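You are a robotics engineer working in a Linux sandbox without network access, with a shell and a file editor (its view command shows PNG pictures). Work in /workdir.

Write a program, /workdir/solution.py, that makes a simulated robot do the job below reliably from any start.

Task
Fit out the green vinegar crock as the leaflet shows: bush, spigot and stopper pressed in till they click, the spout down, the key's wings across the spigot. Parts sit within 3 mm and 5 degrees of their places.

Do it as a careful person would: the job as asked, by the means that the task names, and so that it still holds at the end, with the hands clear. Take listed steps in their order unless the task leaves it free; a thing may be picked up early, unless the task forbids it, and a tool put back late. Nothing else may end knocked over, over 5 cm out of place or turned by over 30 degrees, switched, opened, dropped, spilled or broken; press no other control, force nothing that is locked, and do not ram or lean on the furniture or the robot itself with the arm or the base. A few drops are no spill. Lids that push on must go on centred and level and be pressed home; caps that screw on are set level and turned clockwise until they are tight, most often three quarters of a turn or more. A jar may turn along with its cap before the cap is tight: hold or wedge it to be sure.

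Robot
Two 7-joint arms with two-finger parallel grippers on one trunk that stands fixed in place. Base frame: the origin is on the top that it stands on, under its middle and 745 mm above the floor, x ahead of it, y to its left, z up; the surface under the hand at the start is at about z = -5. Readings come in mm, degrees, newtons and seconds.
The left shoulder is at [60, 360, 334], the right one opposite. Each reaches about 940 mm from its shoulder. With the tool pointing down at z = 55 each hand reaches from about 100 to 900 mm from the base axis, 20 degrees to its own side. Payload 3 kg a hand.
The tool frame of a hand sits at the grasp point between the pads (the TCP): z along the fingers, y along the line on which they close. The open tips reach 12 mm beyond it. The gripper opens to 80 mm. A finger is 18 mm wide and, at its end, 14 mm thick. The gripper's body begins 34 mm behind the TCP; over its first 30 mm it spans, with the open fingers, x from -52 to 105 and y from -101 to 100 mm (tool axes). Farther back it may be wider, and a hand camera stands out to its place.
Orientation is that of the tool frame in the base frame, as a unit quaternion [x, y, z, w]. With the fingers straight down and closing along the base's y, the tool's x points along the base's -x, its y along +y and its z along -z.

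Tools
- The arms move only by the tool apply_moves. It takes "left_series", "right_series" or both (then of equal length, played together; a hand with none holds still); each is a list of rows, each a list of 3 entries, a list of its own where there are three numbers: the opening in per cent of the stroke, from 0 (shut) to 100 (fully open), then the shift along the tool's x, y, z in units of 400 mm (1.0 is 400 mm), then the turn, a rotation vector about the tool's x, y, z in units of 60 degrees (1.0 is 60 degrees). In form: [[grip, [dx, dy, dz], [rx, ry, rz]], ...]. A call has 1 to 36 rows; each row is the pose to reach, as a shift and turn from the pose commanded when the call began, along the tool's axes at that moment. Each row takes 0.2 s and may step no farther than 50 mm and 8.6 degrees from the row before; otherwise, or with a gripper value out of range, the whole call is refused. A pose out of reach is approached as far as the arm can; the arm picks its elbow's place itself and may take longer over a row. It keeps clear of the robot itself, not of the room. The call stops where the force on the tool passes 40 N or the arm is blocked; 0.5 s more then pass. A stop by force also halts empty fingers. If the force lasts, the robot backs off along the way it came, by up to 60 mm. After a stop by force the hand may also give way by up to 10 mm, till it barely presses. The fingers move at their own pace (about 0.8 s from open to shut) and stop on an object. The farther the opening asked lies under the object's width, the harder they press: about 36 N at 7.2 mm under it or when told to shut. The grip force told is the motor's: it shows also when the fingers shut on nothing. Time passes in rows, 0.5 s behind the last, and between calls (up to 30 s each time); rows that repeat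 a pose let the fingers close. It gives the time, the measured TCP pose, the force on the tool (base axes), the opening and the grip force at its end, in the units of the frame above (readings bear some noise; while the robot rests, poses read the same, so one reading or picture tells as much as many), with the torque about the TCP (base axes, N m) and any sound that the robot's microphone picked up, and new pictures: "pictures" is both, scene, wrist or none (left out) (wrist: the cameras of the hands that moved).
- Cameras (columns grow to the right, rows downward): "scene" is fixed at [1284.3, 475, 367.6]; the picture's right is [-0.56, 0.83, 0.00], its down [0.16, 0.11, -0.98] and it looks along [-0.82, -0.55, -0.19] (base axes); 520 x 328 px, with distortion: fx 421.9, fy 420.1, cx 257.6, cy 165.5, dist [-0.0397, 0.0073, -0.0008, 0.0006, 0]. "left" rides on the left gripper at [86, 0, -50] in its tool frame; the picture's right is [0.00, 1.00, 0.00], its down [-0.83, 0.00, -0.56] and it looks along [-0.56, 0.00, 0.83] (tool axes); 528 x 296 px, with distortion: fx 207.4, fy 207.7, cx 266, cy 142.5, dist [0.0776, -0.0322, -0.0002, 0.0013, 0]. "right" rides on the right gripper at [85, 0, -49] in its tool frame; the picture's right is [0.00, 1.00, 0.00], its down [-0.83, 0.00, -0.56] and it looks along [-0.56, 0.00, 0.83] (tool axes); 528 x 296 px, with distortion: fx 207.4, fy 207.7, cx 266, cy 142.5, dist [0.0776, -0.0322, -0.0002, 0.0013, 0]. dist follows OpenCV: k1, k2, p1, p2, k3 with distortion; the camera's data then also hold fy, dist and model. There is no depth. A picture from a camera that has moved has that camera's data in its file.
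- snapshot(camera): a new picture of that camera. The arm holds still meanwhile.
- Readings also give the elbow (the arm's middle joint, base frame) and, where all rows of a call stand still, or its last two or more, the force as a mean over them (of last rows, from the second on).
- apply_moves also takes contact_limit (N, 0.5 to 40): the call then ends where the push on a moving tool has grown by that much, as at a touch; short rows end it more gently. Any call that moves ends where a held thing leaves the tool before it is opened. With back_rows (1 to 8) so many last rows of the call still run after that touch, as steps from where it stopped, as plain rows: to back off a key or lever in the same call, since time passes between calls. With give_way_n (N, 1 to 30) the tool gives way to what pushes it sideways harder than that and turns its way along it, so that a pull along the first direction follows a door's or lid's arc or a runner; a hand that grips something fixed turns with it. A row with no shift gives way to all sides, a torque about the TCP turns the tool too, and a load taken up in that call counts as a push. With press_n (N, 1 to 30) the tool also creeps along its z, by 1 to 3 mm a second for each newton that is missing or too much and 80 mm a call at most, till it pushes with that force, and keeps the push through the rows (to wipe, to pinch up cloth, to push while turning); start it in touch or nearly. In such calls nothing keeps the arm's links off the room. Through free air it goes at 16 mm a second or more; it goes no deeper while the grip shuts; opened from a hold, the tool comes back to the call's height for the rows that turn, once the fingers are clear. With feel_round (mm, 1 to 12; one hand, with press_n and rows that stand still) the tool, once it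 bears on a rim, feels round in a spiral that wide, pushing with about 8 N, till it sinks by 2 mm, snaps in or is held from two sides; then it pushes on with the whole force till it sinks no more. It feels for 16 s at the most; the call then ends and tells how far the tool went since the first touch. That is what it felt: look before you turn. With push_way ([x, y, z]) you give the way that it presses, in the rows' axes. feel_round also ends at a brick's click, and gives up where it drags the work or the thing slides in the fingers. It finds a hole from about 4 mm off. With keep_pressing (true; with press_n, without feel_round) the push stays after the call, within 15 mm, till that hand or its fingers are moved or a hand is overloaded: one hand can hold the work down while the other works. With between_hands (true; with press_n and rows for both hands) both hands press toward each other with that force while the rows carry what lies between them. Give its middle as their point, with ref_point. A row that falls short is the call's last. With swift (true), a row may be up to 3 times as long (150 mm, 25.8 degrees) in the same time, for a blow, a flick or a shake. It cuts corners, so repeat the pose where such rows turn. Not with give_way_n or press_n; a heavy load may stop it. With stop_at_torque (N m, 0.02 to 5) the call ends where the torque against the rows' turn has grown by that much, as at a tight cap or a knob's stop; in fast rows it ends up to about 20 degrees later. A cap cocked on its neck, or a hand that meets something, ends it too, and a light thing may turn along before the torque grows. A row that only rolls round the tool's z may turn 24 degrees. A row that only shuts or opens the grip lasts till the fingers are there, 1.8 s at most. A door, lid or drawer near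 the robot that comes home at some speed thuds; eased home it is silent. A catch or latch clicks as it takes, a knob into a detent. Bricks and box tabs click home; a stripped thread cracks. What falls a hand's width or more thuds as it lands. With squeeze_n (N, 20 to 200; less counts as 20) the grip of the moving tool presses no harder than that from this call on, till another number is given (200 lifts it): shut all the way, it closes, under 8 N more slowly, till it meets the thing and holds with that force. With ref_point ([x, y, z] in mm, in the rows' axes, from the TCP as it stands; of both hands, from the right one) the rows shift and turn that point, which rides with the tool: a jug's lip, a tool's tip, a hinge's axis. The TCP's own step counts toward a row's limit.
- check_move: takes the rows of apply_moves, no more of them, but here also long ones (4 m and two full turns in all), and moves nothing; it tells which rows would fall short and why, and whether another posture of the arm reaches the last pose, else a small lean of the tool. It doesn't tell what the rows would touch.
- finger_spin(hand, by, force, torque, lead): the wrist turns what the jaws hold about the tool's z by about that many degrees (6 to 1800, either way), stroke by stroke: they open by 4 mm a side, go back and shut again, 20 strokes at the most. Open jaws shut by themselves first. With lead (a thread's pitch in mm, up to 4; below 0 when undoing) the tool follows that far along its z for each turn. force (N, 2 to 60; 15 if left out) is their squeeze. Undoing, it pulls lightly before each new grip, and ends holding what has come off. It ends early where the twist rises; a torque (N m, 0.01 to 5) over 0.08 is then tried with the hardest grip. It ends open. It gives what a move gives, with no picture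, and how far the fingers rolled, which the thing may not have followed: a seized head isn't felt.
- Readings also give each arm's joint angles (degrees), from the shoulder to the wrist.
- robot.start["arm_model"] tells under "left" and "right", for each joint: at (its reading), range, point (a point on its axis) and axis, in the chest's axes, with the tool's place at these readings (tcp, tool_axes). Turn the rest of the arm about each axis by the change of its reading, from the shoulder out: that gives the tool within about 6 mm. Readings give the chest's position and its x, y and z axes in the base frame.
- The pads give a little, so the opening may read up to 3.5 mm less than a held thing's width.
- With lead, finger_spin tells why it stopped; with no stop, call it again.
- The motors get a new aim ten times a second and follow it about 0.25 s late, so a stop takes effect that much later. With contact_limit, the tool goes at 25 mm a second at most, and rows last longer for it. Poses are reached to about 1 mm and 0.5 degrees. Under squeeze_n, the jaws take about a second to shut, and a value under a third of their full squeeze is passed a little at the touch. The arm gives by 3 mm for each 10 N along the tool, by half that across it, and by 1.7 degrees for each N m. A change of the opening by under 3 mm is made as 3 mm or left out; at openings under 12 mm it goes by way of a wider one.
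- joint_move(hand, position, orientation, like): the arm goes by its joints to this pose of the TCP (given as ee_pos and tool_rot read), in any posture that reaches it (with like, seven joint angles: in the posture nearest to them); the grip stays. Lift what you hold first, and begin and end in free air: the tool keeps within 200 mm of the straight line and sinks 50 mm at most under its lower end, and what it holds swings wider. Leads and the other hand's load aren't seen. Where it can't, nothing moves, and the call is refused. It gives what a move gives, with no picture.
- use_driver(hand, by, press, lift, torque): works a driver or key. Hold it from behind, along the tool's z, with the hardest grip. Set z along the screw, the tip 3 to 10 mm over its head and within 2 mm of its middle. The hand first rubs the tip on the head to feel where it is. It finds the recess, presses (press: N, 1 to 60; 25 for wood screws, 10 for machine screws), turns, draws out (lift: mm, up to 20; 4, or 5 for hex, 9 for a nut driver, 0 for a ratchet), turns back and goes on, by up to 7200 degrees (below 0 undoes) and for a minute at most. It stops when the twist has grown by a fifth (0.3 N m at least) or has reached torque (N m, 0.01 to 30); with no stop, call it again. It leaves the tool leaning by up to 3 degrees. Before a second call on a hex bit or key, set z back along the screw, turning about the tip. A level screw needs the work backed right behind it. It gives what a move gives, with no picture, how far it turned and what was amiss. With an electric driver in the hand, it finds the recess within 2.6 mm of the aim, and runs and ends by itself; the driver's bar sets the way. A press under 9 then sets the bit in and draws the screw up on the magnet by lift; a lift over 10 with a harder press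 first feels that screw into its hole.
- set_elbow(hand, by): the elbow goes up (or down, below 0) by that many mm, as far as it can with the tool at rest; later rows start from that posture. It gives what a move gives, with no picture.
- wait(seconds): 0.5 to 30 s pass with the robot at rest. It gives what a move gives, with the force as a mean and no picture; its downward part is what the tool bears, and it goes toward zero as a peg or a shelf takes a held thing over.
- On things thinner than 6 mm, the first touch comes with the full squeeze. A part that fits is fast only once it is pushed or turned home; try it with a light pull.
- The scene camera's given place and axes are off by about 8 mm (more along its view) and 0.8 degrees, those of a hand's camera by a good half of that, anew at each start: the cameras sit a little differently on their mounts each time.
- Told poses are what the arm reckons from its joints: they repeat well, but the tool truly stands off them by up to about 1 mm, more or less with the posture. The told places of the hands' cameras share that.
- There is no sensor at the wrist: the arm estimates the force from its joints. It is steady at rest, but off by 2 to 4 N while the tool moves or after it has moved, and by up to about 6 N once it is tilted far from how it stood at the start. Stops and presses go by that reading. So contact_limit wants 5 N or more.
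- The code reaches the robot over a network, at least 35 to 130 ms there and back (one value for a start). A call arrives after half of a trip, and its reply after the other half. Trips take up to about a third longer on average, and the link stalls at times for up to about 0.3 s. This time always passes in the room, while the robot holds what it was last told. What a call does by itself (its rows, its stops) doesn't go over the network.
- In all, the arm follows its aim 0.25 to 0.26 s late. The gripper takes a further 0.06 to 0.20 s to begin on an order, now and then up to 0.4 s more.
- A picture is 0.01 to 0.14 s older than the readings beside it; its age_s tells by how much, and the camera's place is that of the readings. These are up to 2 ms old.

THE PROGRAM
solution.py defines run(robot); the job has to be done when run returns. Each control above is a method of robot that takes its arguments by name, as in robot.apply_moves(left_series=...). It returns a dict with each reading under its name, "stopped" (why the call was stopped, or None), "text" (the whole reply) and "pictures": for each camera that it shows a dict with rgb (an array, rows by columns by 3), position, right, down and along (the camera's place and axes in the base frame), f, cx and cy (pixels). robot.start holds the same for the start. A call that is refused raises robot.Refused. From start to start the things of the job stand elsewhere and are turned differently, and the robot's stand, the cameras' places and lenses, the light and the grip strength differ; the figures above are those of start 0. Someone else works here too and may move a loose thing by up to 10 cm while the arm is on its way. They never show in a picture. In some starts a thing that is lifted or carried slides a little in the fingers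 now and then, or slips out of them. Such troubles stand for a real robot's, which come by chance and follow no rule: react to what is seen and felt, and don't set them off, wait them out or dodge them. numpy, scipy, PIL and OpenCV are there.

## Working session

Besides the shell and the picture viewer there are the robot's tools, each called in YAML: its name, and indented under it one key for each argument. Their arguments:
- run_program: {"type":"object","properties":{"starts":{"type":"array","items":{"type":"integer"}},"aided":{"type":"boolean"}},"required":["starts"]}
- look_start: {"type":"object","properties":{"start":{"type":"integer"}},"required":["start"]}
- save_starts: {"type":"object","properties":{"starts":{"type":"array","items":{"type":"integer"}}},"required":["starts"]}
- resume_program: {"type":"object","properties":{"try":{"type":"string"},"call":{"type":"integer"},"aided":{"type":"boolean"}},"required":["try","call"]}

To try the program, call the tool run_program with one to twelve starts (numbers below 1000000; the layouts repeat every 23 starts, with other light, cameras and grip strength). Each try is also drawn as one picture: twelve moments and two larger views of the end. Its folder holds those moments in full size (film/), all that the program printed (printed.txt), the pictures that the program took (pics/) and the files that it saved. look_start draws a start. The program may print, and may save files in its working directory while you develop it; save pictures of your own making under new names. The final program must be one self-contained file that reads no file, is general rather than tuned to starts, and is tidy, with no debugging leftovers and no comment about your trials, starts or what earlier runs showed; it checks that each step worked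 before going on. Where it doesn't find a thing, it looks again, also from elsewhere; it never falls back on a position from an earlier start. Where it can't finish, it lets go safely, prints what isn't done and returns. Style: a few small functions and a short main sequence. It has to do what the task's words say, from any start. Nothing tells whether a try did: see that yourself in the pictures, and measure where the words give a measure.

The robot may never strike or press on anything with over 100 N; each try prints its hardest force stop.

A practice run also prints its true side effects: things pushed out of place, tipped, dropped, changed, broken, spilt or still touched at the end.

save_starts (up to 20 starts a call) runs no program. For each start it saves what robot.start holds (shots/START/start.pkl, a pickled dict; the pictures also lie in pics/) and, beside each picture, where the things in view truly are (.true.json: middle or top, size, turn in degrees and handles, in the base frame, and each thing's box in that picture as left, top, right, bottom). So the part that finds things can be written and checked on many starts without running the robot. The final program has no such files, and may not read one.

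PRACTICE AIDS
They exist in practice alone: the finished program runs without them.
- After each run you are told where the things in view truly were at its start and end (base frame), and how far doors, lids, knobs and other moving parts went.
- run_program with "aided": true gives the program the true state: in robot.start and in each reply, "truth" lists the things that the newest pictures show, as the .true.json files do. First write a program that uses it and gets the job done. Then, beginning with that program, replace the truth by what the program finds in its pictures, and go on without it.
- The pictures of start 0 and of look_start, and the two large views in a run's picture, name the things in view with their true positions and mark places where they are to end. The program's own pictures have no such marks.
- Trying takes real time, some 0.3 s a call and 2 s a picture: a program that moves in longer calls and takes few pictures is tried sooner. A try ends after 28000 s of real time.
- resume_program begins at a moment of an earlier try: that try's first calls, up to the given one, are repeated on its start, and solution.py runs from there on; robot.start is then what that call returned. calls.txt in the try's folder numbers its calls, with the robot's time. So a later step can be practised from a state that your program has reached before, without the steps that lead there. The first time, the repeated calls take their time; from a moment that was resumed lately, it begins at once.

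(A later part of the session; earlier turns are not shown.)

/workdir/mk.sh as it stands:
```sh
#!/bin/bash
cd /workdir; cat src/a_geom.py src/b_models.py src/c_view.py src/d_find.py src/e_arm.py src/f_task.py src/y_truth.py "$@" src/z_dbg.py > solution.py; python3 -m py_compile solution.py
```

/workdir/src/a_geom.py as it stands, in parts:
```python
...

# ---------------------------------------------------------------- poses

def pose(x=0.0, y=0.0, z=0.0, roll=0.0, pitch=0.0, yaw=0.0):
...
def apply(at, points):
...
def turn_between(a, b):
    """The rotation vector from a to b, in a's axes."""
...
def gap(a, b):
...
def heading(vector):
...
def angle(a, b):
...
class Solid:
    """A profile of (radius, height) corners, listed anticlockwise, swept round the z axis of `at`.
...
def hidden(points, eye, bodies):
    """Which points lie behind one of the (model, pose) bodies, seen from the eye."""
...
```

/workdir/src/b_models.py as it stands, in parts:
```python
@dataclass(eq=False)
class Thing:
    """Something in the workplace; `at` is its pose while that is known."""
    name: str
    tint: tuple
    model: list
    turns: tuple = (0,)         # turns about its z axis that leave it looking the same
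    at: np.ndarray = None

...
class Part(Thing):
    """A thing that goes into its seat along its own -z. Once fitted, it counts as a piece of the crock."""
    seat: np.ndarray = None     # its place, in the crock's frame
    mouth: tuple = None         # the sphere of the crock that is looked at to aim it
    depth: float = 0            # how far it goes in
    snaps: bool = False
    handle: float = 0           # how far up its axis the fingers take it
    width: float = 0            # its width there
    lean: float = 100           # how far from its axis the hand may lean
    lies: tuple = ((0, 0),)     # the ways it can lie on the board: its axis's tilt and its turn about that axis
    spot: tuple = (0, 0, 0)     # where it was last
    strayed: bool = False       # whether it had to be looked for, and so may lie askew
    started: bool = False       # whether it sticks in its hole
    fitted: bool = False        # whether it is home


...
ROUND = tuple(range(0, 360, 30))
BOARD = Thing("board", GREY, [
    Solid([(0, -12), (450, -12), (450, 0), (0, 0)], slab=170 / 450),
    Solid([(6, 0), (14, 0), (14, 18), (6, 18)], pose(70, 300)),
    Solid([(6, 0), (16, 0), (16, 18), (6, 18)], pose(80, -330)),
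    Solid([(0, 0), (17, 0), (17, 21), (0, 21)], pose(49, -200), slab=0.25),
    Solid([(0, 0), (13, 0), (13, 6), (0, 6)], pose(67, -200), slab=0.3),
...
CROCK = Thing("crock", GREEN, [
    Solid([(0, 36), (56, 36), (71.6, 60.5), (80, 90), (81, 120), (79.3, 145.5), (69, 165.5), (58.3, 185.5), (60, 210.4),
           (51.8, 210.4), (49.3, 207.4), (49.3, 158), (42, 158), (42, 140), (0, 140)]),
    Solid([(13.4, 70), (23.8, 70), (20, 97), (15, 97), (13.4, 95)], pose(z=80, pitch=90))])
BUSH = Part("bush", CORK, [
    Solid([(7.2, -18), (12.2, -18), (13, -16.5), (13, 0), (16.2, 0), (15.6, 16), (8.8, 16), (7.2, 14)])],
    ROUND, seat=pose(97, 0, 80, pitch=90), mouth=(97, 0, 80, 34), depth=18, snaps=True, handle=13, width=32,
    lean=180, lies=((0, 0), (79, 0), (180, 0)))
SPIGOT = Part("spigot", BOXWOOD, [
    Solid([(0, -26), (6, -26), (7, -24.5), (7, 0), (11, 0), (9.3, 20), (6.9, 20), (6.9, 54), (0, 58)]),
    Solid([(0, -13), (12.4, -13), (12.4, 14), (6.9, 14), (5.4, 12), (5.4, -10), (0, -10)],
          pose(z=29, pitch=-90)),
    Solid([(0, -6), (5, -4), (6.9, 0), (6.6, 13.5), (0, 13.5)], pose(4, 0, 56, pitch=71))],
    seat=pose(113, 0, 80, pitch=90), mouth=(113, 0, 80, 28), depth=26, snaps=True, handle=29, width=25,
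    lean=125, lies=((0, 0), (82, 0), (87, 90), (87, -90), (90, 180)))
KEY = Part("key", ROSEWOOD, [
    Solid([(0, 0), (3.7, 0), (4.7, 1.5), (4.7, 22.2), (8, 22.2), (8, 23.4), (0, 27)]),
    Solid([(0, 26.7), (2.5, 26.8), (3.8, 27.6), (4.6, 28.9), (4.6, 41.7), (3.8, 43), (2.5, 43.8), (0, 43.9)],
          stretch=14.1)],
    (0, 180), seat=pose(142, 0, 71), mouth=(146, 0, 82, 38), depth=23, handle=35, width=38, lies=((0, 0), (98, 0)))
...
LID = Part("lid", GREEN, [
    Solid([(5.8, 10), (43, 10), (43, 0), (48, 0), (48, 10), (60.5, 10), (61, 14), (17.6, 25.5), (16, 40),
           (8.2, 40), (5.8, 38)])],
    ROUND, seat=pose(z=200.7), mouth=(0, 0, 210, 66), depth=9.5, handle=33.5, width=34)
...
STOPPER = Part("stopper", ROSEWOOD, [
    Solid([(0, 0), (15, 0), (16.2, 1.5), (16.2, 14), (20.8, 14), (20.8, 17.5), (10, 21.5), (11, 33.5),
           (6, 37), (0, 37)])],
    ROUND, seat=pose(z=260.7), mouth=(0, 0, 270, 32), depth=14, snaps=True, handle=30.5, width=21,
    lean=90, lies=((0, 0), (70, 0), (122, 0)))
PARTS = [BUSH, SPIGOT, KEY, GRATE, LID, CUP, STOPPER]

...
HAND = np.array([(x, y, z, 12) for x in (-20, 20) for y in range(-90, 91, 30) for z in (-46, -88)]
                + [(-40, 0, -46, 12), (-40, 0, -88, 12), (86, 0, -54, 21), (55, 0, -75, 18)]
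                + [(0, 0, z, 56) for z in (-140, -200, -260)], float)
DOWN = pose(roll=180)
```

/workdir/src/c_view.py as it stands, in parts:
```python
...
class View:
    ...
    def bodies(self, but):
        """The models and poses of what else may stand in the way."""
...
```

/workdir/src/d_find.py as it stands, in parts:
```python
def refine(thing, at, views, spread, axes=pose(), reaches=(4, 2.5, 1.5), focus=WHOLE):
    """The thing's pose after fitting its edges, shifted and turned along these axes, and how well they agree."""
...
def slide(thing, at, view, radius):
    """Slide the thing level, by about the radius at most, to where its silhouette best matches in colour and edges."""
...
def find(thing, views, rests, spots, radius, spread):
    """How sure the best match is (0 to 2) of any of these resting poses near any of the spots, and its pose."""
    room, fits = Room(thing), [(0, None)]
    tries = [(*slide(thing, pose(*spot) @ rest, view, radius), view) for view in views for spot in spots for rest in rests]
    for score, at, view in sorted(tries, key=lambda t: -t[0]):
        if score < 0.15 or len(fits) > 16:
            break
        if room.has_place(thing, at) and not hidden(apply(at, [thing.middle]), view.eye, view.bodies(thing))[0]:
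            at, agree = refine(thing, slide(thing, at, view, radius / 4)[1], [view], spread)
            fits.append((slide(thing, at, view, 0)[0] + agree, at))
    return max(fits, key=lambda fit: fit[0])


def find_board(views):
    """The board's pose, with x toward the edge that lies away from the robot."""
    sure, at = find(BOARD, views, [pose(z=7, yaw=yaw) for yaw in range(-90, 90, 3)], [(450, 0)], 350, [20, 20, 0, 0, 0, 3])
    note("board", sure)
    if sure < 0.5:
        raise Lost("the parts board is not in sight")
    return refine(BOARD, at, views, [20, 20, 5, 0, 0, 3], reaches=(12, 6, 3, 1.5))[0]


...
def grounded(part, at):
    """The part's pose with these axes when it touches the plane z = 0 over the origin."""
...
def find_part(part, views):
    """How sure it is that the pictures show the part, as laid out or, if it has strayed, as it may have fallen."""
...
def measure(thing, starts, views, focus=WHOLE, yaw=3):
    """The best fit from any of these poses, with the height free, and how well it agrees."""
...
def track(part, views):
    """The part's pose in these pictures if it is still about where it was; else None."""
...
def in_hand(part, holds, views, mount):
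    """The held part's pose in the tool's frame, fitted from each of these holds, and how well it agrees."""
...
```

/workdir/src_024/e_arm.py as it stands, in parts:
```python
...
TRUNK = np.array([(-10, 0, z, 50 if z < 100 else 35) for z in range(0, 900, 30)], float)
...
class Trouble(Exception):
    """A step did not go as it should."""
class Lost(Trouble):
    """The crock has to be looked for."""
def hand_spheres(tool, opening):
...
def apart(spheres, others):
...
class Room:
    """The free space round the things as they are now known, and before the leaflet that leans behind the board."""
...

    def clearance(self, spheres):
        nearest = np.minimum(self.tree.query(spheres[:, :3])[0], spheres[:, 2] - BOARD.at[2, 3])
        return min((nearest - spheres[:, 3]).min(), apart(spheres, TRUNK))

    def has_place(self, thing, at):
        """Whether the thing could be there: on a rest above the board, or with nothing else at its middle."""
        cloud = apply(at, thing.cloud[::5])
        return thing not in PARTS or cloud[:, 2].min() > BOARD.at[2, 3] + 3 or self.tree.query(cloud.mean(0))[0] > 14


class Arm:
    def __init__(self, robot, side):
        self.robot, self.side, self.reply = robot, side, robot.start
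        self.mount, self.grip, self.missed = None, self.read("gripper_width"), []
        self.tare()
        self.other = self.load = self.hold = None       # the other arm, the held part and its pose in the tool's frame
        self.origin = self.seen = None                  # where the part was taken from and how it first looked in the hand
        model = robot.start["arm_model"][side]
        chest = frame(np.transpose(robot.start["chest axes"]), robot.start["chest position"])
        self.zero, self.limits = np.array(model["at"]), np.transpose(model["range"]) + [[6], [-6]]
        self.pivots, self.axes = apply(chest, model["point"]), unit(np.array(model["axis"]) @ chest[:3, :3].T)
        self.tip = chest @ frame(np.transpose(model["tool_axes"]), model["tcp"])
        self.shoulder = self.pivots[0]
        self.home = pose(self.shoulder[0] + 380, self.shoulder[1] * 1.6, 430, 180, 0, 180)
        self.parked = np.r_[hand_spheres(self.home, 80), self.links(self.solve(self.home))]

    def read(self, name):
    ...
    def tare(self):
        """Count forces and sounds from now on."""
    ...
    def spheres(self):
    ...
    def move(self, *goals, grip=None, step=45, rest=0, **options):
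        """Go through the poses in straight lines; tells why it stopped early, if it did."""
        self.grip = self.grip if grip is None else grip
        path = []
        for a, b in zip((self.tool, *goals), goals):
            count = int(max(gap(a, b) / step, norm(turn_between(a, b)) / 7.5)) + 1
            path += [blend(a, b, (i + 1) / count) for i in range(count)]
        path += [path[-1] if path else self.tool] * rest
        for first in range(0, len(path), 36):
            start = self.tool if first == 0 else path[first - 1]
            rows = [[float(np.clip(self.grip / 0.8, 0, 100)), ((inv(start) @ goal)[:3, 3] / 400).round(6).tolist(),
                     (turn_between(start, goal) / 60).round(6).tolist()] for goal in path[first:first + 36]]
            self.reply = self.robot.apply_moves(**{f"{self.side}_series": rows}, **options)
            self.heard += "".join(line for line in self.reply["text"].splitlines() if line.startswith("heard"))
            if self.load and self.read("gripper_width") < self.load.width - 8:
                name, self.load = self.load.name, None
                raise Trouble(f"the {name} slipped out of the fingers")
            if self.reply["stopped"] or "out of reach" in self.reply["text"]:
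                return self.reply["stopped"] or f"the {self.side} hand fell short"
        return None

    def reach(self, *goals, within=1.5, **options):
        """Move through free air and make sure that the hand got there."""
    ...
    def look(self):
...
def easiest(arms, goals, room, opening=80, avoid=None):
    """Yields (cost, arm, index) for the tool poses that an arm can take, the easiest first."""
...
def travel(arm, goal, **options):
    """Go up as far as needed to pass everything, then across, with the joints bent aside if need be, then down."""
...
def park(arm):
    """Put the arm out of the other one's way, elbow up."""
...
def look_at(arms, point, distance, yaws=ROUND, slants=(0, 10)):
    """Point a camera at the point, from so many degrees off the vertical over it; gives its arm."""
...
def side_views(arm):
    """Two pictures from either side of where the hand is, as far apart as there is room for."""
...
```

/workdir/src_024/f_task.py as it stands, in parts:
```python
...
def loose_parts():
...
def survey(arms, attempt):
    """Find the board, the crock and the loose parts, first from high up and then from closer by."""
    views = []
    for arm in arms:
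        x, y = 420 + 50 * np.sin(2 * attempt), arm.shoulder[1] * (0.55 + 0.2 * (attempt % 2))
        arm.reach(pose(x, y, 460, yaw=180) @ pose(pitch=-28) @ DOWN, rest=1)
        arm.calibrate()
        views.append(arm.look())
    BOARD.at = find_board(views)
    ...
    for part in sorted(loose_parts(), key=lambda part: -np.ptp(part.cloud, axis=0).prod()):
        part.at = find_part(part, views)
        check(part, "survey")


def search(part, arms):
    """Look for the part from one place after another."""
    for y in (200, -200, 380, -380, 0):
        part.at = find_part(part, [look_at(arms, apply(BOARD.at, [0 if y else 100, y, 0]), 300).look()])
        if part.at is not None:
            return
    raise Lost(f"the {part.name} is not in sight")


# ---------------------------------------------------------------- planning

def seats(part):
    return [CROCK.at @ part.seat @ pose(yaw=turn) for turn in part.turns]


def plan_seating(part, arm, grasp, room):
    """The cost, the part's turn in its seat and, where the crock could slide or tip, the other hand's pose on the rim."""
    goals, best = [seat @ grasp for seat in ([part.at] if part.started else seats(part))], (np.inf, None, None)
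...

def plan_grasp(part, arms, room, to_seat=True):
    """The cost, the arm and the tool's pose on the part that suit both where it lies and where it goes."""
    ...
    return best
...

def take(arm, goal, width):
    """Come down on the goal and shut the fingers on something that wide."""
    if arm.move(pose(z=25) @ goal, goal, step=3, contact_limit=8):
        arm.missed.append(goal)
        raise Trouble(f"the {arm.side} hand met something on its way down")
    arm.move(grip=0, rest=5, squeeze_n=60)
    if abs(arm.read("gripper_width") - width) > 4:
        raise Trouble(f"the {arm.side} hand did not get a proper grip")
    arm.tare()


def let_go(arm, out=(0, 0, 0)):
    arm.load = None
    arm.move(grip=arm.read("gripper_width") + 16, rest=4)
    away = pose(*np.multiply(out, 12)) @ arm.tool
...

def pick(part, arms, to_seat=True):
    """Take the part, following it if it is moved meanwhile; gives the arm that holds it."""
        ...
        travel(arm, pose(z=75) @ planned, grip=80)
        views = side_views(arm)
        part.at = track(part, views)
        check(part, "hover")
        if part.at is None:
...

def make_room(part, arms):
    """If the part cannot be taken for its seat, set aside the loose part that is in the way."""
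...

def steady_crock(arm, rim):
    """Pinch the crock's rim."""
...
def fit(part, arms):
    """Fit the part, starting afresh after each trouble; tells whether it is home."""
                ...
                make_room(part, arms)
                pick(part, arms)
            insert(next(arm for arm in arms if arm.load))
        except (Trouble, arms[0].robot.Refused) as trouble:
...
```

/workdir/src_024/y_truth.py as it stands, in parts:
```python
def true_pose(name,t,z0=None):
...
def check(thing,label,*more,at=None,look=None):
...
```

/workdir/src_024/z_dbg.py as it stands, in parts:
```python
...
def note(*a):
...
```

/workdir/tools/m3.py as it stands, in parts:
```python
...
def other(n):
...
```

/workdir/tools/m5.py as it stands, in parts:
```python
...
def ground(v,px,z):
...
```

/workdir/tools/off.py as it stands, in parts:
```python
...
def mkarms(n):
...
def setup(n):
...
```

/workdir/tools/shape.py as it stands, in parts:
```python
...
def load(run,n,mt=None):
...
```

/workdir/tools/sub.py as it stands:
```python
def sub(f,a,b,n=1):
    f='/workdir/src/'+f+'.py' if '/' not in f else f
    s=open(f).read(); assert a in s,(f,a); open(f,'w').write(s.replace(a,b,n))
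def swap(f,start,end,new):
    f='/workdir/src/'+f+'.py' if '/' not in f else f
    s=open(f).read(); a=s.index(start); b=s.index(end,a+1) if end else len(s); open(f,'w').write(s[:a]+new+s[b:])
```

View /workdir/v/a.png

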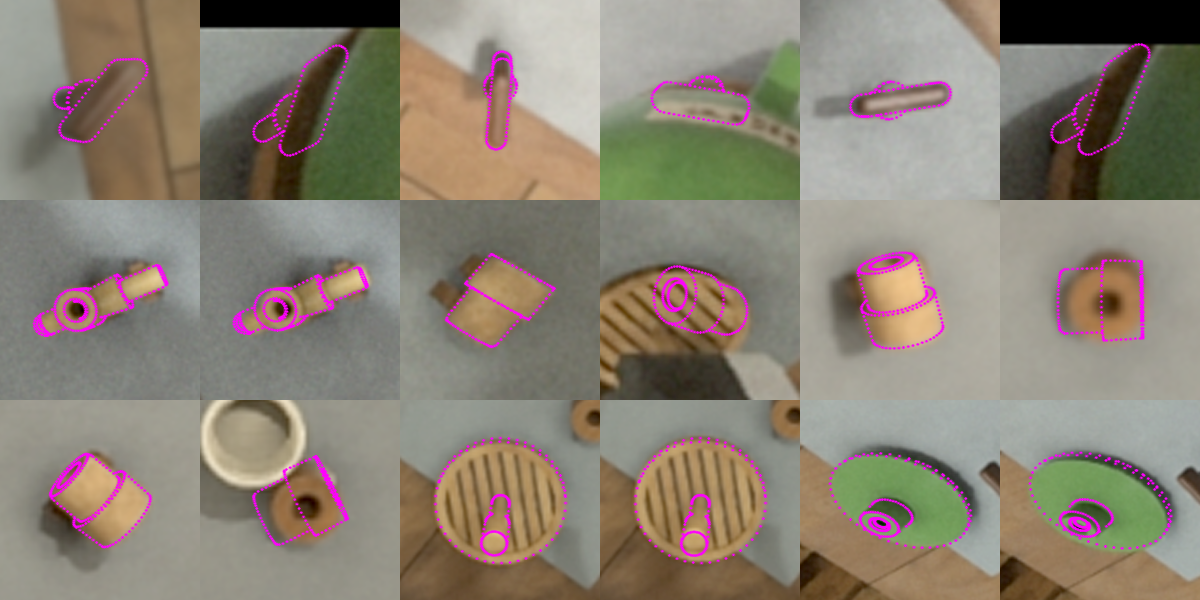

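View /workdir/v/b.png

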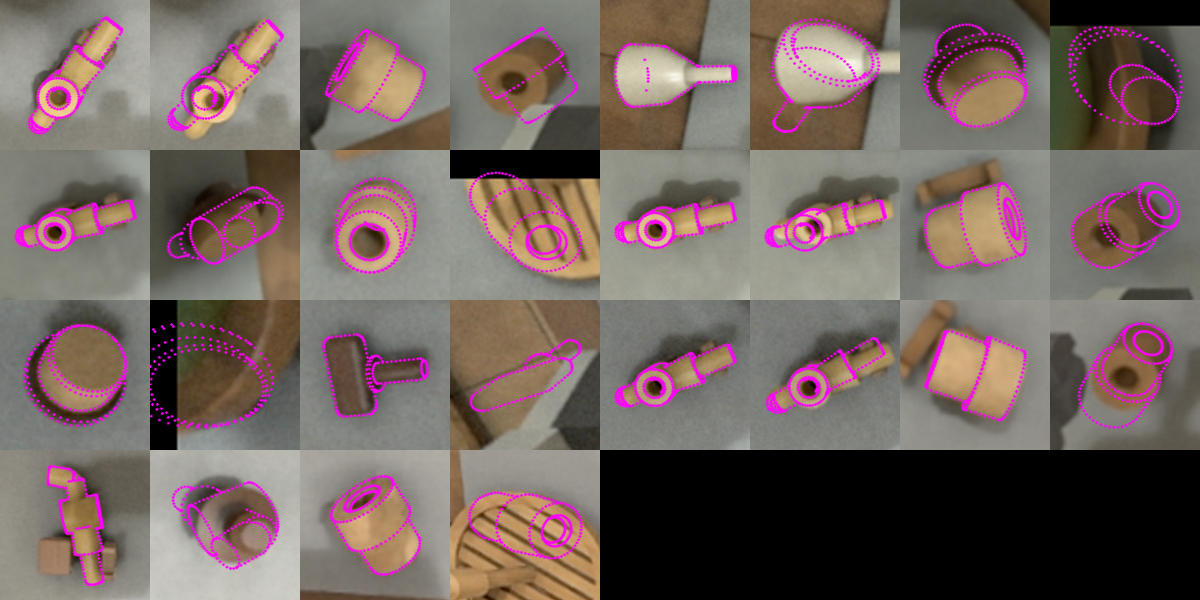

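```bash
cd /workdir && cat > /tmp/e3.py <<'E'
exec(open('/workdir/tools/sub.py').read())
swap('d_find','    room, fits = Room(thing), [(0, None)]','def find_board','''    room, fits = Room(thing), []
    tries = [(*slide(thing, pose(*spot) @ rest, view, radius), view) for view in views for spot in spots for rest in rests]
    for score, at, view in sorted(tries, key=lambda t: -t[0]):
        if score < 0.15 or len(fits) > 30:
            break
        if sum(gap(at, other) < 15 for _, other in fits) < 4 and (thing not in PARTS or room.has_place(thing, at, view)):
            at, agree = refine(thing, slide(thing, at, view, radius / 4)[1], [view], spread)
            fits.append((slide(thing, at, view, 0)[0] + agree, at))
    return max(fits, key=lambda fit: fit[0], default=(0, None))


''')
swap('e_arm','    def clearance(','class Arm','''    def clearance(self, spheres):
        local = apply(inv(BOARD.at), spheres[:, :3])
        height = local[:, 2] + np.clip((abs(local[:, :2]) - (170, 450)).max(1), 0, 12)
        nearest = np.minimum(self.tree.query(spheres[:, :3])[0], height)
        return min((nearest - spheres[:, 3]).min(), apart(spheres, TRUNK))

    def has_place(self, part, at, view):
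        """Whether the part could be seen there: not under the crock, not behind anything and not in anything."""
        middle, on_cradle = apply(at, part.middle), apply(at, part.cloud)[:, 2].min() > BOARD.at[2, 3] + 3
        return (gap(at, CROCK.at) > 75 and (on_cradle or self.tree.query(middle)[0] > 10)
                and not hidden(middle[None], view.eye, view.bodies(part))[0])


''')
sub('f_task','''        part.at = find_part(part, views)
''','''        sure, at = find_part(part, views)
        part.at = at if sure > 1.1 else None
''')
swap('f_task','def search(','# ------','''def search(part, arms):
    """Look for the part from one place after another, beginning where it was last."""
    spots = apply(BOARD.at, [(x, side * y, 0) for x, y in ((-70, 160), (110, 130), (-70, 370), (110, 370)) for side in (1, -1)])
    if part.spot is not None:
        spots = sorted([part.spot, *spots], key=lambda spot: norm(spot - part.spot))
    part.started, part.strayed, best = False, True, (1.0, None)
    for spot in spots:
        best = max(best, find_part(part, [look_at(arms, spot, 270, slants=(0, 10, 25)).look()]), key=lambda b: b[0])
        if best[0] > 1.25:
            break
    if best[1] is None:
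        raise Lost(f"the {part.name} is not in sight")
    part.at = best[1]
    check(part, "search")


''')
sub('b_models','spot: tuple = (0, 0, 0) ','spot: np.ndarray = None ')
swap('f_task','def plan_grasp(','# ------','''def stance(part, grasp):
    """The most upright pose in which the part can be set on the plane z = 0 with this grasp."""
    for tilt in sorted(range(-180, 180, 3), key=abs):
        at = grounded(part, grasp @ pose(pitch=tilt) @ inv(grasp))
        lowest = hand_spheres(at @ grasp, part.width) @ [0, 0, 1, -1]
        if lowest[:len(HAND)].min() > 5 and lowest.min() > 0:
            break
    return at


def grasp_on(part, turn, lean):
    """The tool's pose on the part, lifted where the fingertips would else meet a flange or the ground."""
    handle = part.handle + (min(abs(lean), 30) / 10 if part in (LID, STOPPER) else 0)
    tool = part.at @ pose(z=handle, pitch=lean, yaw=turn) @ DOWN @ pose(z=-2.5)
    tips = tool[2, 3] + 9.5 * tool[2, 2] - 9 * abs(tool[2, 0])
    return inv(part.at) @ pose(z=max(0, part.at[2, 3] - grounded(part, part.at)[2, 3] + 0.5 - tips)) @ tool


def plan_grasp(part, arms, room, to_seat=True):
    """The cost, the arm and the tool's pose on the part that suit both where it lies and where it goes."""
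    leans = range(-min(part.lean, 100), 66, 5) if to_seat else range(-part.lean, part.lean, 3)
    choices = list(itertools.product(ROUND[::3] if part is SPIGOT and not to_seat else part.turns, leans))
    grasps = [grasp_on(part, *choice) for choice in choices]
    onward, best = {}, (np.inf, None, None)
    for cost, arm, i in easiest(arms, [part.at @ grasp for grasp in grasps], room, part.width + 24):
        if cost > best[0] - to_seat * (min((c for c in onward.values() if c < np.inf), default=0) - 40):
            break
        kind = arm, choices[i] if part.started or not to_seat else choices[i][1]
        if kind not in onward and to_seat:
            onward[kind] = plan_seating(part, arm, grasps[i], room)[0]
        elif kind not in onward:
            onward[kind] = 10 * angle(stance(part, grasps[i])[:3, 2], [0, 0, 1])
        best = min(best, (cost + onward[kind], arm, grasps[i]), key=lambda b: b[0])
    return best


def free_place(arm):
    """A pose on the board, with much room round it, in which the arm can stand the part that it holds."""
    room, standing = Room(BOARD), stance(arm.load, inv(arm.hold))
    spots = apply(BOARD.at, [(x, side * y, 0) for x in range(-120, 121, 30) for y in range(160, 401, 30)
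                             for side in (1, -1) if x < 0 or y > 390])
    spots = sorted(spots, key=lambda spot: room.tree.query(spot + (0, 0, 30))[0])[-25:]
    places = [pose(*spot, yaw=yaw) @ standing for spot in spots for yaw in ROUND]
    for _, _, i in easiest([arm], [place @ inv(arm.hold) for place in places], Room()):
        return places[i]
    raise Trouble(f"there is no room to put the {arm.load.name} down")


''')
swap('f_task','def take(','def let_go','''def take(arm, goal, width):
    """Come down on the goal and shut the fingers on something that wide."""
    if arm.move(pose(z=25) @ goal, goal, step=3, contact_limit=8):
        if gap(arm.tool, goal) > 4:
            arm.missed.append(goal)
            raise Trouble(f"the {arm.side} hand met something on its way down")
        arm.move(pose(z=1) @ arm.tool, rest=1)
    arm.move(grip=0, rest=5, squeeze_n=60)
    if abs(arm.read("gripper_width") - width) > 4:
        raise Trouble(f"the {arm.side} hand did not get a proper grip")
    arm.tare()


''')
swap('f_task','def pick(','def steady_crock','''def close_in(part, arm, grasp):
    """Bring the hand over the part and measure it on the way; tells whether it is still where it was thought to be."""
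    planned, part.spot = part.at @ grasp, part.at[:3, 3]
    park(arm.other)
    travel(arm, pose(z=75) @ planned, grip=80)
    views = side_views(arm)
    part.at = track(part, views)
    check(part, "hover")
    if part.at is None or gap(planned, part.at @ grasp) > 15 or norm(turn_between(planned, part.at @ grasp)) > 20:
        return False
    arm.reach(pose(z=35) @ part.at @ grasp, grip=part.width + 24, step=15, rest=2)
    views.append(arm.look())
    if (at := track(part, views[2:])) is None or gap(part.at, at) > 4:
        return False
    part.at, _ = measure(part, [part.at], views)
    check(part, "near")
    return True


def pick(part, arms, to_seat=True):
    """Take the part, following it if it is moved meanwhile; gives the arm that holds it."""
    for _ in range(4):
        if part.at is None:
            search(part, arms)
        cost, arm, grasp = plan_grasp(part, arms, Room(part), to_seat)
        if arm is None:
            raise Trouble(f"no hand can take the {part.name} as it lies")
        note("plan", part.name, cost, arm.side, angle(grasp[:3, 2], [0, 0, -1]), to_seat)
        if close_in(part, arm, grasp):
            break
    else:
        raise Trouble(f"the {part.name} does not stay put")
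    arm.origin, part.at = part.at, part.at if part.started else None
    take(arm, arm.origin @ grasp, part.width)
    hold = inv(arm.tool) @ arm.origin
    arm.load, arm.hold = part, pose(y=-apply(hold, [0, 0, part.handle])[1]) @ hold
    if not part.started:
        arm.seen = arm.hold
        arm.seen = follow_slide(arm, [arm.look()], 3.5)
        arm.reach(pose(z=50) @ arm.tool, step=12)
    return arm


def put_down(arm, place):
    part, goal = arm.load, place @ inv(arm.hold)
    travel(arm, pose(z=35) @ goal)
    arm.move(pose(z=-3) @ goal, step=2, contact_limit=5)
    let_go(arm)
    part.at, part.spot = place, place[:3, 3]


def make_ready(part, arms):
    """If the part cannot be taken for its seat, set aside the loose part in its way, or else stand it up in the open."""
    for _ in range(3):
        if part.at is None:
            search(part, arms)
        if part.started or plan_grasp(part, arms, Room(part))[1]:
            return
        near = [other for other in loose_parts() if other.at is not None and 0 < gap(other.at, part.at) < 200]
        moved = next((other for other in near if plan_grasp(part, arms, Room(part, other))[1]), part)
        arm = pick(moved, arms, to_seat=False)
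        put_down(arm, free_place(arm))
        search(moved, arms)


def follow_slide(arm, views, slack):
    """How the held part now looks in the hand. If it has slid by more than the slack, its hold is corrected."""
    slides = [pose(x, 0, z, pitch=pitch) for x in (0, -5, 5) for z in (0, -4, 4, 8) for pitch in (0, -12, 12)]
    fits = in_hand(arm.load, [slid @ arm.seen for slid in slides], views, arm.mount)
    seen, _ = max([(fits[0][0], fits[0][1] + 0.12), *fits], key=lambda fit: fit[1])
    slid = seen @ inv(arm.seen)
    note("slid", slack, slid[:3, 3], turn_between(pose(), slid), fits[0][1], _)
    if gap(pose(), slid) > slack or norm(turn_between(pose(), slid)) > 1.5 * slack:
        arm.hold, arm.seen = slid @ arm.hold, seen
    return seen


''')
sub('f_task','''        views = side_views(arm)
        if follow_slide(arm, views) > 5:
''','''        views, hold = side_views(arm), arm.hold
        follow_slide(arm, views, 2)
        if norm(turn_between(hold, arm.hold)) > 5:
''')
sub('f_task','make_room(part, arms)','make_ready(part, arms)')
E
python3 /tmp/e3.py && ./mk.sh && cat > /tmp/p1.py <<'E'
exec(open('/workdir/tools/off.py').read())
import time
shape.note=lambda *a:None; shape.check=lambda *a,**k:None
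rng=np.random.default_rng(int(sys.argv[1]))
for n in map(int,sys.argv[1:]):
  for p,(tilt,turn) in [(p,l) for p in PARTS for l in p.lies if l!=(0,0) or p in (BUSH,SPIGOT)]:
    setup(n); arms=mkarms(n); M=list(CROCK.model)
    for q in PARTS[:PARTS.index(p)]:
        CROCK.model=CROCK.model+[Solid(s.profile,q.seat@s.at,s.slab,s.stretch) for s in q.model]; q.at=None
    o=p.at
    while True:
        p.at=pose(*o[:2,3]+rng.uniform(-50,50,2),BOARD.at[2,3],yaw=rng.uniform(0,360))@grounded(p,pose(pitch=tilt)@pose(yaw=turn))
        if Room(p).tree.query(apply(p.at,p.cloud))[0].min()>3 and (abs((inv(BOARD.at)@p.at)[:2,3])<(150,430)).all(): break
    t0=time.time(); c,a,g=plan_grasp(p,arms,Room(p)); s='direct'
    if a is None:
        c,a,g=plan_grasp(p,arms,Room(p),False); s='stand'
        if a: 
            a.load,a.hold=p,inv(g); at=p.at; p.at=None
            try: s+=' %d'%angle(free_place(a)[:3,2],[0,0,1])
            except Trouble as e: s+=' NOPLACE'
            p.at=at
    print(n,p.name,tilt,turn,s,*((round(c),a.side,'lean %d'%(angle(g[:3,2],[0,0,-1])*-np.sign(g[2,0])),'tilt %d'%angle((p.at@g)[:3,2],[0,0,-1]),apply(inv(g),[0,0,p.handle]).round(1)) if a else ('NONE',)),'%.0fs'%(time.time()-t0),flush=True)
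    CROCK.model=M
E
(OMP_NUM_THREADS=1 python3 /tmp/p1.py 5 10 > /tmp/o2.txt 2>&1 &) ; OMP_NUM_THREADS=1 python3 /tmp/p1.py 0 13; sleep 20; cat /tmp/o2.txt
```

```text
0 bush 0 0 direct 190 right lean 25 tilt 25 [ 0.  -0.   2.5] 13s
0 bush 79 0 direct 200 right lean -55 tilt 23 [-0.  -0.   2.5] 12s
0 bush 180 0 stand 99 1085 right lean -147 tilt 33 [4.5 0.  9.4] 3s
0 spigot 0 0 direct 232 right lean -29 tilt 29 [-0.  -0.   2.5] 2s
0 spigot 82 0 direct 247 left lean -75 tilt 6 [ 0.  -0.   2.5] 3s
0 spigot 87 90 stand NOPLACE 80 left lean -86 tilt 1 [0.  0.  2.5] 0s
0 spigot 87 -90 stand NOPLACE 56 left lean -86 tilt 1 [ 0.  -0.   2.5] 0s
0 spigot 90 180 stand NOPLACE 78 left lean -80 tilt 10 [ 0.  -0.   2.5] 0s
0 key 98 0 stand 2 125 left lean -67 tilt 30 [ 2.5 -0.   6.7] 1s
0 cup 72 0 direct 109 right lean 39 tilt 31 [ 0.  -0.   2.5] 1s
0 stopper 70 0 stand 27 362 left lean 65 tilt 4 [2.7 0.  3.7] 1s
0 stopper 122 0 stand NONE 0s
13 bush 0 0 direct 187 right lean -34 tilt 34 [-0.   0.   2.5] 12s
13 bush 79 0 direct 195 right lean -54 tilt 23 [-0.  -0.   2.5] 11s
13 bush 180 0 stand 105 1142 right lean -156 tilt 24 [3.1 0.  9.4] 2s
13 spigot 0 0 direct 248 left lean -50 tilt 50 [ 0.  -0.   2.5] 1s
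13 spigot 82 0 direct 223 left lean -70 tilt 12 [0.  0.  2.5] 2s
13 spigot 87 90 stand NONE 0s
13 spigot 87 -90 stand NOPLACE 57 left lean -83 tilt 3 [-0.  -0.   2.5] 0s
13 spigot 90 180 stand NOPLACE 53 left lean -86 tilt 4 [-0.   0.   2.5] 0s
13 key 98 0 stand 6 151 left lean -73 tilt 25 [1.9 0.  6.5] 1s
13 cup 72 0 stand NONE 0s
13 stopper 70 0 direct 149 left lean -59 tilt 28 [-2.6 -0.   4. ] 1s
13 stopper 122 0 stand NONE 0s
5 bush 0 0 direct 187 right lean 14 tilt 14 [ 0.  -0.   2.5] 19s
5 bush 79 0 direct 274 right lean 40 tilt 39 [0.  0.  2.5] 16s
5 bush 180 0 stand 105 1145 right lean -156 tilt 24 [3.1 0.  9.4] 3s
5 spigot 0 0 direct 181 right lean -45 tilt 45 [0.  0.  2.5] 4s
5 spigot 82 0 stand NONE 0s
5 spigot 87 90 stand NOPLACE 71 left lean -86 tilt 1 [ 0.  -0.   2.5] 0s
5 spigot 87 -90 stand 0 85 left lean -65 tilt 22 [0.  0.  2.5] 1s
5 spigot 90 180 stand NONE 0s
5 key 98 0 stand 6 154 left lean -73 tilt 25 [ 1.9 -0.   6.5] 1s
5 cup 72 0 stand 39 513 left lean 83 tilt 10 [-0.  -0.   2.5] 2s
5 stopper 70 0 direct 114 left lean 50 tilt 20 [ 2.3 -0.   4.4] 1s
5 stopper 122 0 stand NONE 0s
10 bush 0 0 direct 204 right lean 29 tilt 29 [ 0.  -0.   2.5] 17s
10 bush 79 0 direct 230 right lean 55 tilt 23 [ 0.  -0.   2.5] 8s
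10 bush 180 0 stand 98 1087 right lean -147 tilt 33 [4.5 0.  9.4] 3s
10 spigot 0 0 direct 284 right lean -29 tilt 29 [ 0.  -0.   2.5] 1s
10 spigot 82 0 stand NONE 0s
10 spigot 87 90 stand NOPLACE 87 left lean -80 tilt 7 [ 0.  -0.   2.5] 0s
10 spigot 87 -90 stand NOPLACE 60 left lean -86 tilt 1 [ 0.  -0.   2.5] 0s
10 spigot 90 180 stand 0 80 left lean -74 tilt 15 [-0.  -0.   2.5] 1s
10 key 98 0 stand 6 178 right lean -73 tilt 24 [ 1.9 -0.   6.5] 1s
10 cup 72 0 direct 109 right lean -65 tilt 6 [-0.  -0.   2.5] 1s
10 stopper 70 0 stand 50 635 right lean 87 tilt 33 [ 3.  -0.   2.7] 1s
10 stopper 122 0 stand NONE 0s
```

```bash
cd /workdir && cat > /tmp/touch.py <<'E'

def run(robot):
    arms = left, right = Arm(robot, "left"), Arm(robot, "right")
    left.other, right.other = right, left
    survey(arms, 0); park(left); arm=right
    b=true_pose('board',_spy.truth['board']); room=Room()
    for tilt in (0,-20,-30,-45,30,45,60,75):
        goals=[pose(*apply(b,[x,y,0]),yaw=yaw)@pose(pitch=-tilt)@DOWN for x in range(-60,61,30) for y in range(-350,-100,30) for yaw in ROUND]
        low=(hand_spheres(goals[0],40)@[0,0,1,-1]).min()-b[2,3]
        goals=[pose(z=20-low)@g for g in goals]
        goals=[g for g in goals if (room.tree.query(hand_spheres(pose(z=-20)@g,40)[:,:3])[0]-hand_spheres(g,40)[:,3]).min()>12]
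        r=next(easiest([arm],goals,room,40),None)
        if r is None: print(tilt,'none'); continue
        g=goals[r[2]]
        try: travel(arm,g,grip=40,rest=2)
        except Trouble as e: print(tilt,e); continue
        arm.tare(); s=arm.move(pose(z=-35)@g,step=1,contact_limit=5)
        print(tilt,'model %.1f'%-low,'touch %.1f'%(arm.tool[2,3]-b[2,3]),bool(s),(arm.read('wrist_force')-arm.rest_force).round(),round(angle(arm.tool[:3,2],[0,0,-1]),1),arm.read('joint angles').round())
        arm.move(pose(z=60)@g)
E
./mk.sh /tmp/touch.py
```

```text
(no output)
```

run_program:
  starts: [9]
  aided: true

```text
start 9: the program ran to its end; ended at 174 s after 56 calls; force stops 0; side effects: none; picture: runs/025_start9/film.png
truly, at the start (base frame, mm): spigot key middle [446.0, 245.0, 26.0], turned 128.0 degrees; round wooden grate middle [569.0, -336.0, 30.0], turned -10.0 degrees; stoneware lid middle [522.0, 353.0, 24.0], turned -173.0 degrees; filling cup middle [239.0, -388.0, 36.0], turned 99.0 degrees; cork bush middle [491.0, -285.0, 26.0], turned 76.0 degrees; boxwood spigot middle [603.0, 110.0, 32.0], turned 76.0 degrees; knobbed stopper middle [474.0, 130.0, 22.0], turned -169.0 degrees; stoneware crock middle [427.0, -62.0, 109.0], turned 76.0 degrees; crock parts board middle [486.0, -77.0, 14.0], turned 76.0 degrees; leaflet middle [245.0, 299.0, 124.0], turned 82.0 degrees
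truly, at the end (base frame, mm): spigot key middle [446.0, 245.0, 26.0], turned 128.0 degrees; round wooden grate middle [569.0, -336.0, 30.0], turned -10.0 degrees; stoneware lid middle [522.0, 353.0, 24.0], turned -173.0 degrees; filling cup middle [239.0, -388.0, 36.0], turned 99.0 degrees; cork bush middle [492.0, -284.0, 26.0], turned 76.0 degrees; boxwood spigot middle [603.0, 110.0, 32.0], turned 76.0 degrees; knobbed stopper middle [474.0, 130.0, 22.0], turned -169.0 degrees; stoneware crock middle [427.0, -62.0, 109.0], turned 76.0 degrees; crock parts board middle [486.0, -77.0, 14.0], turned 76.0 degrees
0 model 10.0 touch 12.2 True [-1.  0.  1.] 0.4 [-11.  22.   8. 153. -29.   7.  -5.]
-20 model 9.9 touch 14.4 True [1. 0. 1.] 19.8 [ -28.   23.   18.  145.   -1.   32. -159.]
-30 model 17.2 touch 14.9 True [-0. -2.  1.] 30.0 [ -28.   27.   20.  138.    3.   44. -160.]
-45 model 43.6 touch 32.8 True [ 1.  2. -0.] 44.8 [ -30.   32.   21.  128.    5.   64. -162.]
30 model 9.9 touch 14.9 True [1. 1. 2.] 30.4 [-11.  22.  11. 146.  -6.  43.   5.]
45 model 9.7 touch 14.7 True [-0.  0. -0.] 45.1 [-17.  27.   6. 138.  12.  58.   9.]
60 model 23.6 touch 22.2 True [ 1. -0. -1.] 59.9 [-22.  31.   4. 136.  37.  68.  11.]
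75 model 38.7 touch 38.1 True [-1. -1.  2.] 75.0 [-24.  38.   3. 128.  36.  85.  10.]
```

```bash
cd /workdir && cat > /tmp/e4.py <<'E'
exec(open('/workdir/tools/sub.py').read())
sub('b_models','''                + [(-40, 0, -46, 12), (-40, 0, -88, 12), (86, 0, -54, 21), (55, 0, -75, 18)]
''','''                + [(x, y, z, 13) for x, z in ((70, -47), (95, -63)) for y in (-10, 10)]
                + [(-40, 0, -46, 12), (-40, 0, -88, 12), (60, 0, -75, 18)]
''')
swap('f_task','def stance(','def free_place','''def off_ground(part, tool):
    """This pose of the tool in the part's frame, lifted if the fingertips would else meet what the part lies on."""
    tips = tool[2, 3] + 12 * tool[2, 2] - 9 * abs(tool[2, 0])
    return inv(part.at) @ pose(z=max(0, part.at[2, 3] - grounded(part, part.at)[2, 3] + 0.5 - tips)) @ tool


def grasp_on(part, turn, lean):
    """The tool's pose on the part's handle. A leaning finger reaches lower, so it is set higher over a flange."""
    handle = part.handle + (min(abs(lean), 30) / 10 if part in (KEY, LID, STOPPER) else 0)
    return off_ground(part, part.at @ pose(z=handle, pitch=lean, yaw=turn) @ DOWN @ pose(z=-2.5))


def plan_grasp(part, arms, room):
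    """The grasp that best suits both where the part lies and where it goes; None if there is none."""
    choices = list(itertools.product(part.turns, range(-min(part.lean, 100), 66, 5)))
    grasps = [grasp_on(part, *choice) for choice in choices]
    seating, best = {}, (np.inf, None)
    for cost, arm, i in easiest(arms, [part.at @ grasp for grasp in grasps], room, part.width + 24):
        if cost > best[0] - min((c for c in seating.values() if c < np.inf), default=0) + 40:
            break
        kind = arm, choices[i] if part.started else choices[i][1]
        if kind not in seating:
            seating[kind] = plan_seating(part, arm, grasps[i], room)[0]
        best = min(best, (cost + seating[kind], Grasp(arm, grasps[i], 4)), key=lambda b: b[0])
    note("cost", best[0])
    return best[1]


def stance(part, grasp):
    """The most nearly upright pose in which a hand with this grasp can set the part on the plane z = 0."""
    turned = [pose(pitch=tilt) @ DOWN @ inv(grasp) for tilt in range(-72, 73, 2)]
    for at in (grounded(part, at) for at in sorted(turned, key=lambda at: -at[2, 2])):
        lowest = hand_spheres(at @ grasp, part.width) @ [0, 0, 1, -1]
        if lowest.min() > 3:
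            break
    return at


def plan_shift(part, arms, room):
    """The grasp with which the part is best stood up elsewhere; any pinch that moves it, if its handle is out of reach."""
    turns = ROUND[::3] if part is SPIGOT else part.turns
    proper = [grasp_on(part, turn, lean) for turn in turns for lean in range(-part.lean, part.lean + 1, 4)]
    pinches = [off_ground(part, pose(*apply(part.at, part.middle + (0, 0, z)), pitch=tilt, yaw=yaw) @ DOWN)
               for z in ((-25, 0, 25) if part is SPIGOT else [0]) for tilt in (-30, 0, 20) for yaw in ROUND]
    for grasps, slack in ((proper, 4), (pinches, 25)):
        ways = easiest(arms, [part.at @ grasp for grasp in grasps], room, min(80, part.width + 20 + slack))
        ways = [(cost + 10 * angle(stance(part, grasps[i])[:3, 2], [0, 0, 1]), Grasp(arm, grasps[i], slack))
                for cost, arm, i in itertools.islice(ways, 100)]
        if ways:
            return min(ways, key=lambda way: way[0])[1]
    return None


''')
sub('f_task','''def seats(part):''','''@dataclass
class Grasp:
    arm: Arm
    at: np.ndarray      # the tool's pose in the part's frame
    slack: float        # by how much the part's width there may differ from that at its handle


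def seats(part):''')
swap('f_task','def close_in(','def put_down','''def close_in(part, grasp):
    """Bring the hand over the part and measure it on the way; tells whether it is still where it was thought to be."""
    arm, planned, part.spot = grasp.arm, part.at @ grasp.at, part.at[:3, 3]
    park(arm.other)
    travel(arm, pose(z=75) @ planned, grip=80)
    views = side_views(arm)
    part.at = track(part, views)
    check(part, "hover")
    if part.at is None or gap(planned, part.at @ grasp.at) > 15 or norm(turn_between(planned, part.at @ grasp.at)) > 20:
        return False
    arm.reach(pose(z=35) @ part.at @ grasp.at, grip=part.width + 20 + grasp.slack, step=15, rest=2)
    views.append(arm.look())
    if (at := track(part, views[2:])) is None or gap(part.at, at) > 4:
        return False
    part.at, _ = measure(part, [part.at], views)
    check(part, "near")
    return True


def pick(part, arms, plan):
    """Take the part, following it if it is moved meanwhile; gives the arm that holds it."""
    for _ in range(4):
        if part.at is None:
            search(part, arms)
        if (grasp := plan(part, arms, Room(part))) is None:
            raise Trouble(f"no hand can take the {part.name} as it lies")
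        note("plan", part.name, grasp.arm.side, angle(grasp.at[:3, 2], [0, 0, -1]), plan.__name__, grasp.slack)
        if close_in(part, grasp):
            break
    else:
        part.at = None
        raise Trouble(f"the {part.name} does not stay put")
    arm, goal = grasp.arm, part.at @ off_ground(part, part.at @ grasp.at)
    arm.origin, part.at = part.at, part.at if part.started else None
    take(arm, goal, part.width, grasp.slack)
    arm.load, arm.hold = part, pose(y=-(inv(arm.tool) @ goal)[1, 3]) @ inv(arm.tool) @ arm.origin
    if not part.started:
        arm.seen = arm.hold
        arm.seen = follow_slide(arm, [arm.look()], 3.5)
        arm.reach(pose(z=50) @ arm.tool, step=12)
    return arm


''')
sub('f_task','def take(arm, goal, width):','def take(arm, goal, width, slack=4):')
sub('f_task','''    if abs(arm.read("gripper_width") - width) > 4:''','''    arm.span = arm.read("gripper_width")
    if arm.span < 5 or abs(arm.span - width) > slack:''')
sub('e_arm','self.read("gripper_width") < self.load.width - 8','self.read("gripper_width") < 0.6 * self.span')
sub('e_arm','''        self.origin = self.seen = None                  # where the part was taken from and how it first looked in the hand
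''','''        self.origin = self.seen = self.span = None      # where the part was taken, and its look and width in the hand then
''')
swap('f_task','        if part.started or plan_grasp(','def follow_slide','''        if part.started or plan_grasp(part, arms, Room(part)):
            return
        near = [other for other in loose_parts() if other.at is not None and 0 < gap(other.at, part.at) < 200]
        moved = next((other for other in near if plan_grasp(part, arms, Room(part, other))), part)
        arm = pick(moved, arms, plan_shift)
        put_down(arm, free_place(arm))
        search(moved, arms)


''')
sub('f_task','''                pick(part, arms)
''','''                pick(part, arms, plan_grasp)
''')
sub('b_models','lean=125','lean=124'); sub('b_models','lean=90','lean=100') 
sub('b_models',''',
    lean=100, lies=((0, 0), (70''',''',
    lies=((0, 0), (70''')
swap('/tmp/p1.py','    t0=time.time()','    CROCK.model=M','''    t0=time.time(); print(n,p.name,tilt,turn,end=': ')
    for k in range(3):
        G=plan_grasp(p,arms,Room(p)); s='direct'; at=p.at
        if G is None:
            G=plan_shift(p,arms,Room(p)); s='stand'
            if G is None: print('NONE',end=' '); break
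            a=G.arm; a.load,a.hold=p,inv(G.at); p.at=None
            try: p.at=free_place(a); t=angle(p.at[:3,2],[0,0,1]); s+='(%d) %d'%(G.slack,t)
            except Trouble as e: print('NOPLACE',end=' '); break
            a.load=None
        g=G.at; print(s,G.arm.side,'lean %d'%(angle(g[:3,2],[0,0,-1])*-np.sign(g[2,0])),'tilt %d'%angle((at@g)[:3,2],[0,0,-1]),end=' | ')
        if s=='direct': break
        if t>3:
            tl=min([l[0] for l in p.lies if l[0] or p is STOPPER],key=lambda x:abs(x-t))
            p.at=pose(*p.at[:2,3],BOARD.at[2,3],yaw=heading(p.at[:3,2]))@grounded(p,pose(pitch=tl)@pose(yaw=turn))
    print('%.0fs'%(time.time()-t0),flush=True)
''')
sub('/tmp/p1.py','for p in PARTS for l','for p in PARTS[1:] for l')
E
python3 /tmp/e4.py && ./mk.sh && (OMP_NUM_THREADS=1 python3 /tmp/p1.py 5 10 16 > /tmp/o2.txt 2>&1 &) ; OMP_NUM_THREADS=1 python3 /tmp/p1.py 0 13 2; sleep 20; cat /tmp/o2.txt
```

```text
0 spigot 0 0: direct right lean -34 tilt 34 | 2s
0 spigot 82 0: direct left lean -70 tilt 12 | 4s
0 spigot 87 90: stand(4) 0 left lean -72 tilt 15 | stand(4) 0 left lean 0 tilt 0 | stand(4) 0 left lean 0 tilt 0 | 6s
0 spigot 87 -90: stand(4) 3 left lean -76 tilt 11 | stand(4) 0 left lean -72 tilt 9 | stand(4) 0 left lean 0 tilt 0 | 4s
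0 spigot 90 180: stand(4) 0 left lean -72 tilt 17 | direct left lean -59 tilt 59 | 2s
0 key 98 0: stand(25) 20 left lean -78 tilt 19 | direct right lean -75 tilt 22 | 1s
0 cup 72 0: direct right lean -50 tilt 21 | 1s
0 stopper 70 0: direct left lean 20 tilt 50 | 1s
0 stopper 122 0: NONE 0s
13 spigot 0 0: direct left lean -55 tilt 55 | 2s
13 spigot 82 0: direct left lean -70 tilt 12 | 3s
13 spigot 87 90: stand(4) 0 left lean -72 tilt 15 | direct left lean -55 tilt 54 | 3s
13 spigot 87 -90: stand(4) 3 left lean -76 tilt 11 | stand(4) 11 left lean -84 tilt 1 | stand(4) 11 left lean -84 tilt 1 | 2s
13 spigot 90 180: stand(4) 4 left lean -76 tilt 14 | stand(4) 12 left lean -84 tilt 1 | stand(4) 12 left lean -84 tilt 1 | 2s
13 key 98 0: stand(4) 0 left lean -68 tilt 30 | direct left lean 20 tilt 20 | 4s
13 cup 72 0: direct right lean 39 tilt 32 | 1s
13 stopper 70 0: direct left lean -54 tilt 30 | 1s
13 stopper 122 0: stand(4) 20 left lean -88 tilt 33 | direct left lean 0 tilt 0 | 4s
2 spigot 0 0: direct left lean -59 tilt 59 | 2s
2 spigot 82 0: stand(4) 0 left lean 51 tilt 29 | direct left lean -65 tilt 65 | 5s
2 spigot 87 90: stand(4) 0 left lean -72 tilt 15 | stand(4) 0 left lean 0 tilt 0 | stand(4) 0 left lean 0 tilt 0 | 6s
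2 spigot 87 -90: stand(4) 0 left lean 51 tilt 35 | stand(4) 0 left lean 0 tilt 0 | stand(4) 0 left lean 0 tilt 0 | 6s
2 spigot 90 180: stand(25) 12 left lean 60 tilt 29 | stand(4) 0 left lean 51 tilt 30 | direct left lean -70 tilt 70 | 3s
2 key 98 0: stand(4) 5 left lean -76 tilt 21 | stand(4) 8 left lean 51 tilt 45 | stand(4) 8 left lean 51 tilt 45 | 2s
2 cup 72 0: direct right lean -50 tilt 21 | 1s
2 stopper 70 0: direct left lean -75 tilt 5 | 1s
2 stopper 122 0: stand(25) 47 left lean -102 tilt 20 | direct left lean 45 tilt 25 | 2s
5 spigot 0 0: stand(4) 0 left lean 0 tilt 0 | stand(4) 0 left lean 0 tilt 0 | stand(4) 0 left lean 0 tilt 0 | 7s
5 spigot 82 0: stand(25) 41 left lean -111 tilt 29 | stand(4) 0 left lean -72 tilt 9 | stand(4) 0 left lean -4 tilt 4 | 9s
5 spigot 87 90: stand(25) 16 left lean -87 tilt 0 | stand(4) 0 left lean -72 tilt 9 | stand(4) 0 left lean -3 tilt 3 | 5s
5 spigot 87 -90: stand(4) 0 left lean -72 tilt 15 | stand(4) 0 left lean -3 tilt 4 | stand(4) 0 left lean 0 tilt 0 | 6s
5 spigot 90 180: stand(4) 0 left lean -68 tilt 21 | stand(4) 0 left lean -4 tilt 4 | stand(4) 0 left lean 0 tilt 0 | 7s
5 key 98 0: direct left lean 50 tilt 47 | 0s
5 cup 72 0: direct right lean 19 tilt 52 | 2s
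5 stopper 70 0: direct left lean 50 tilt 20 | 1s
5 stopper 122 0: stand(4) 19 left lean -88 tilt 33 | direct left lean 0 tilt 0 | 4s
10 spigot 0 0: direct right lean -34 tilt 34 | 2s
10 spigot 82 0: stand(25) 5 left lean -62 tilt 19 | direct right lean -70 tilt 12 | 4s
10 spigot 87 90: stand(25) 1 left lean -67 tilt 19 | direct right lean -50 tilt 48 | 5s
10 spigot 87 -90: stand(4) 0 left lean -72 tilt 15 | stand(4) 0 left lean 0 tilt 0 | stand(4) 0 left lean 0 tilt 0 | 7s
10 spigot 90 180: stand(4) 0 left lean -72 tilt 17 | direct right lean -50 tilt 50 | 5s
10 key 98 0: direct right lean 65 tilt 32 | 0s
10 cup 72 0: direct right lean -50 tilt 21 | 1s
10 stopper 70 0: direct right lean 34 tilt 35 | 2s
10 stopper 122 0: stand(4) 49 left lean 92 tilt 29 | direct right lean -65 tilt 4 | 3s
16 spigot 0 0: stand(4) 0 left lean 19 tilt 19 | stand(4) 0 left lean 0 tilt 0 | stand(4) 0 left lean 0 tilt 0 | 10s
16 spigot 82 0: stand(25) 8 left lean -62 tilt 20 | stand(4) 0 left lean -72 tilt 9 | stand(4) 0 left lean 0 tilt 0 | 8s
```

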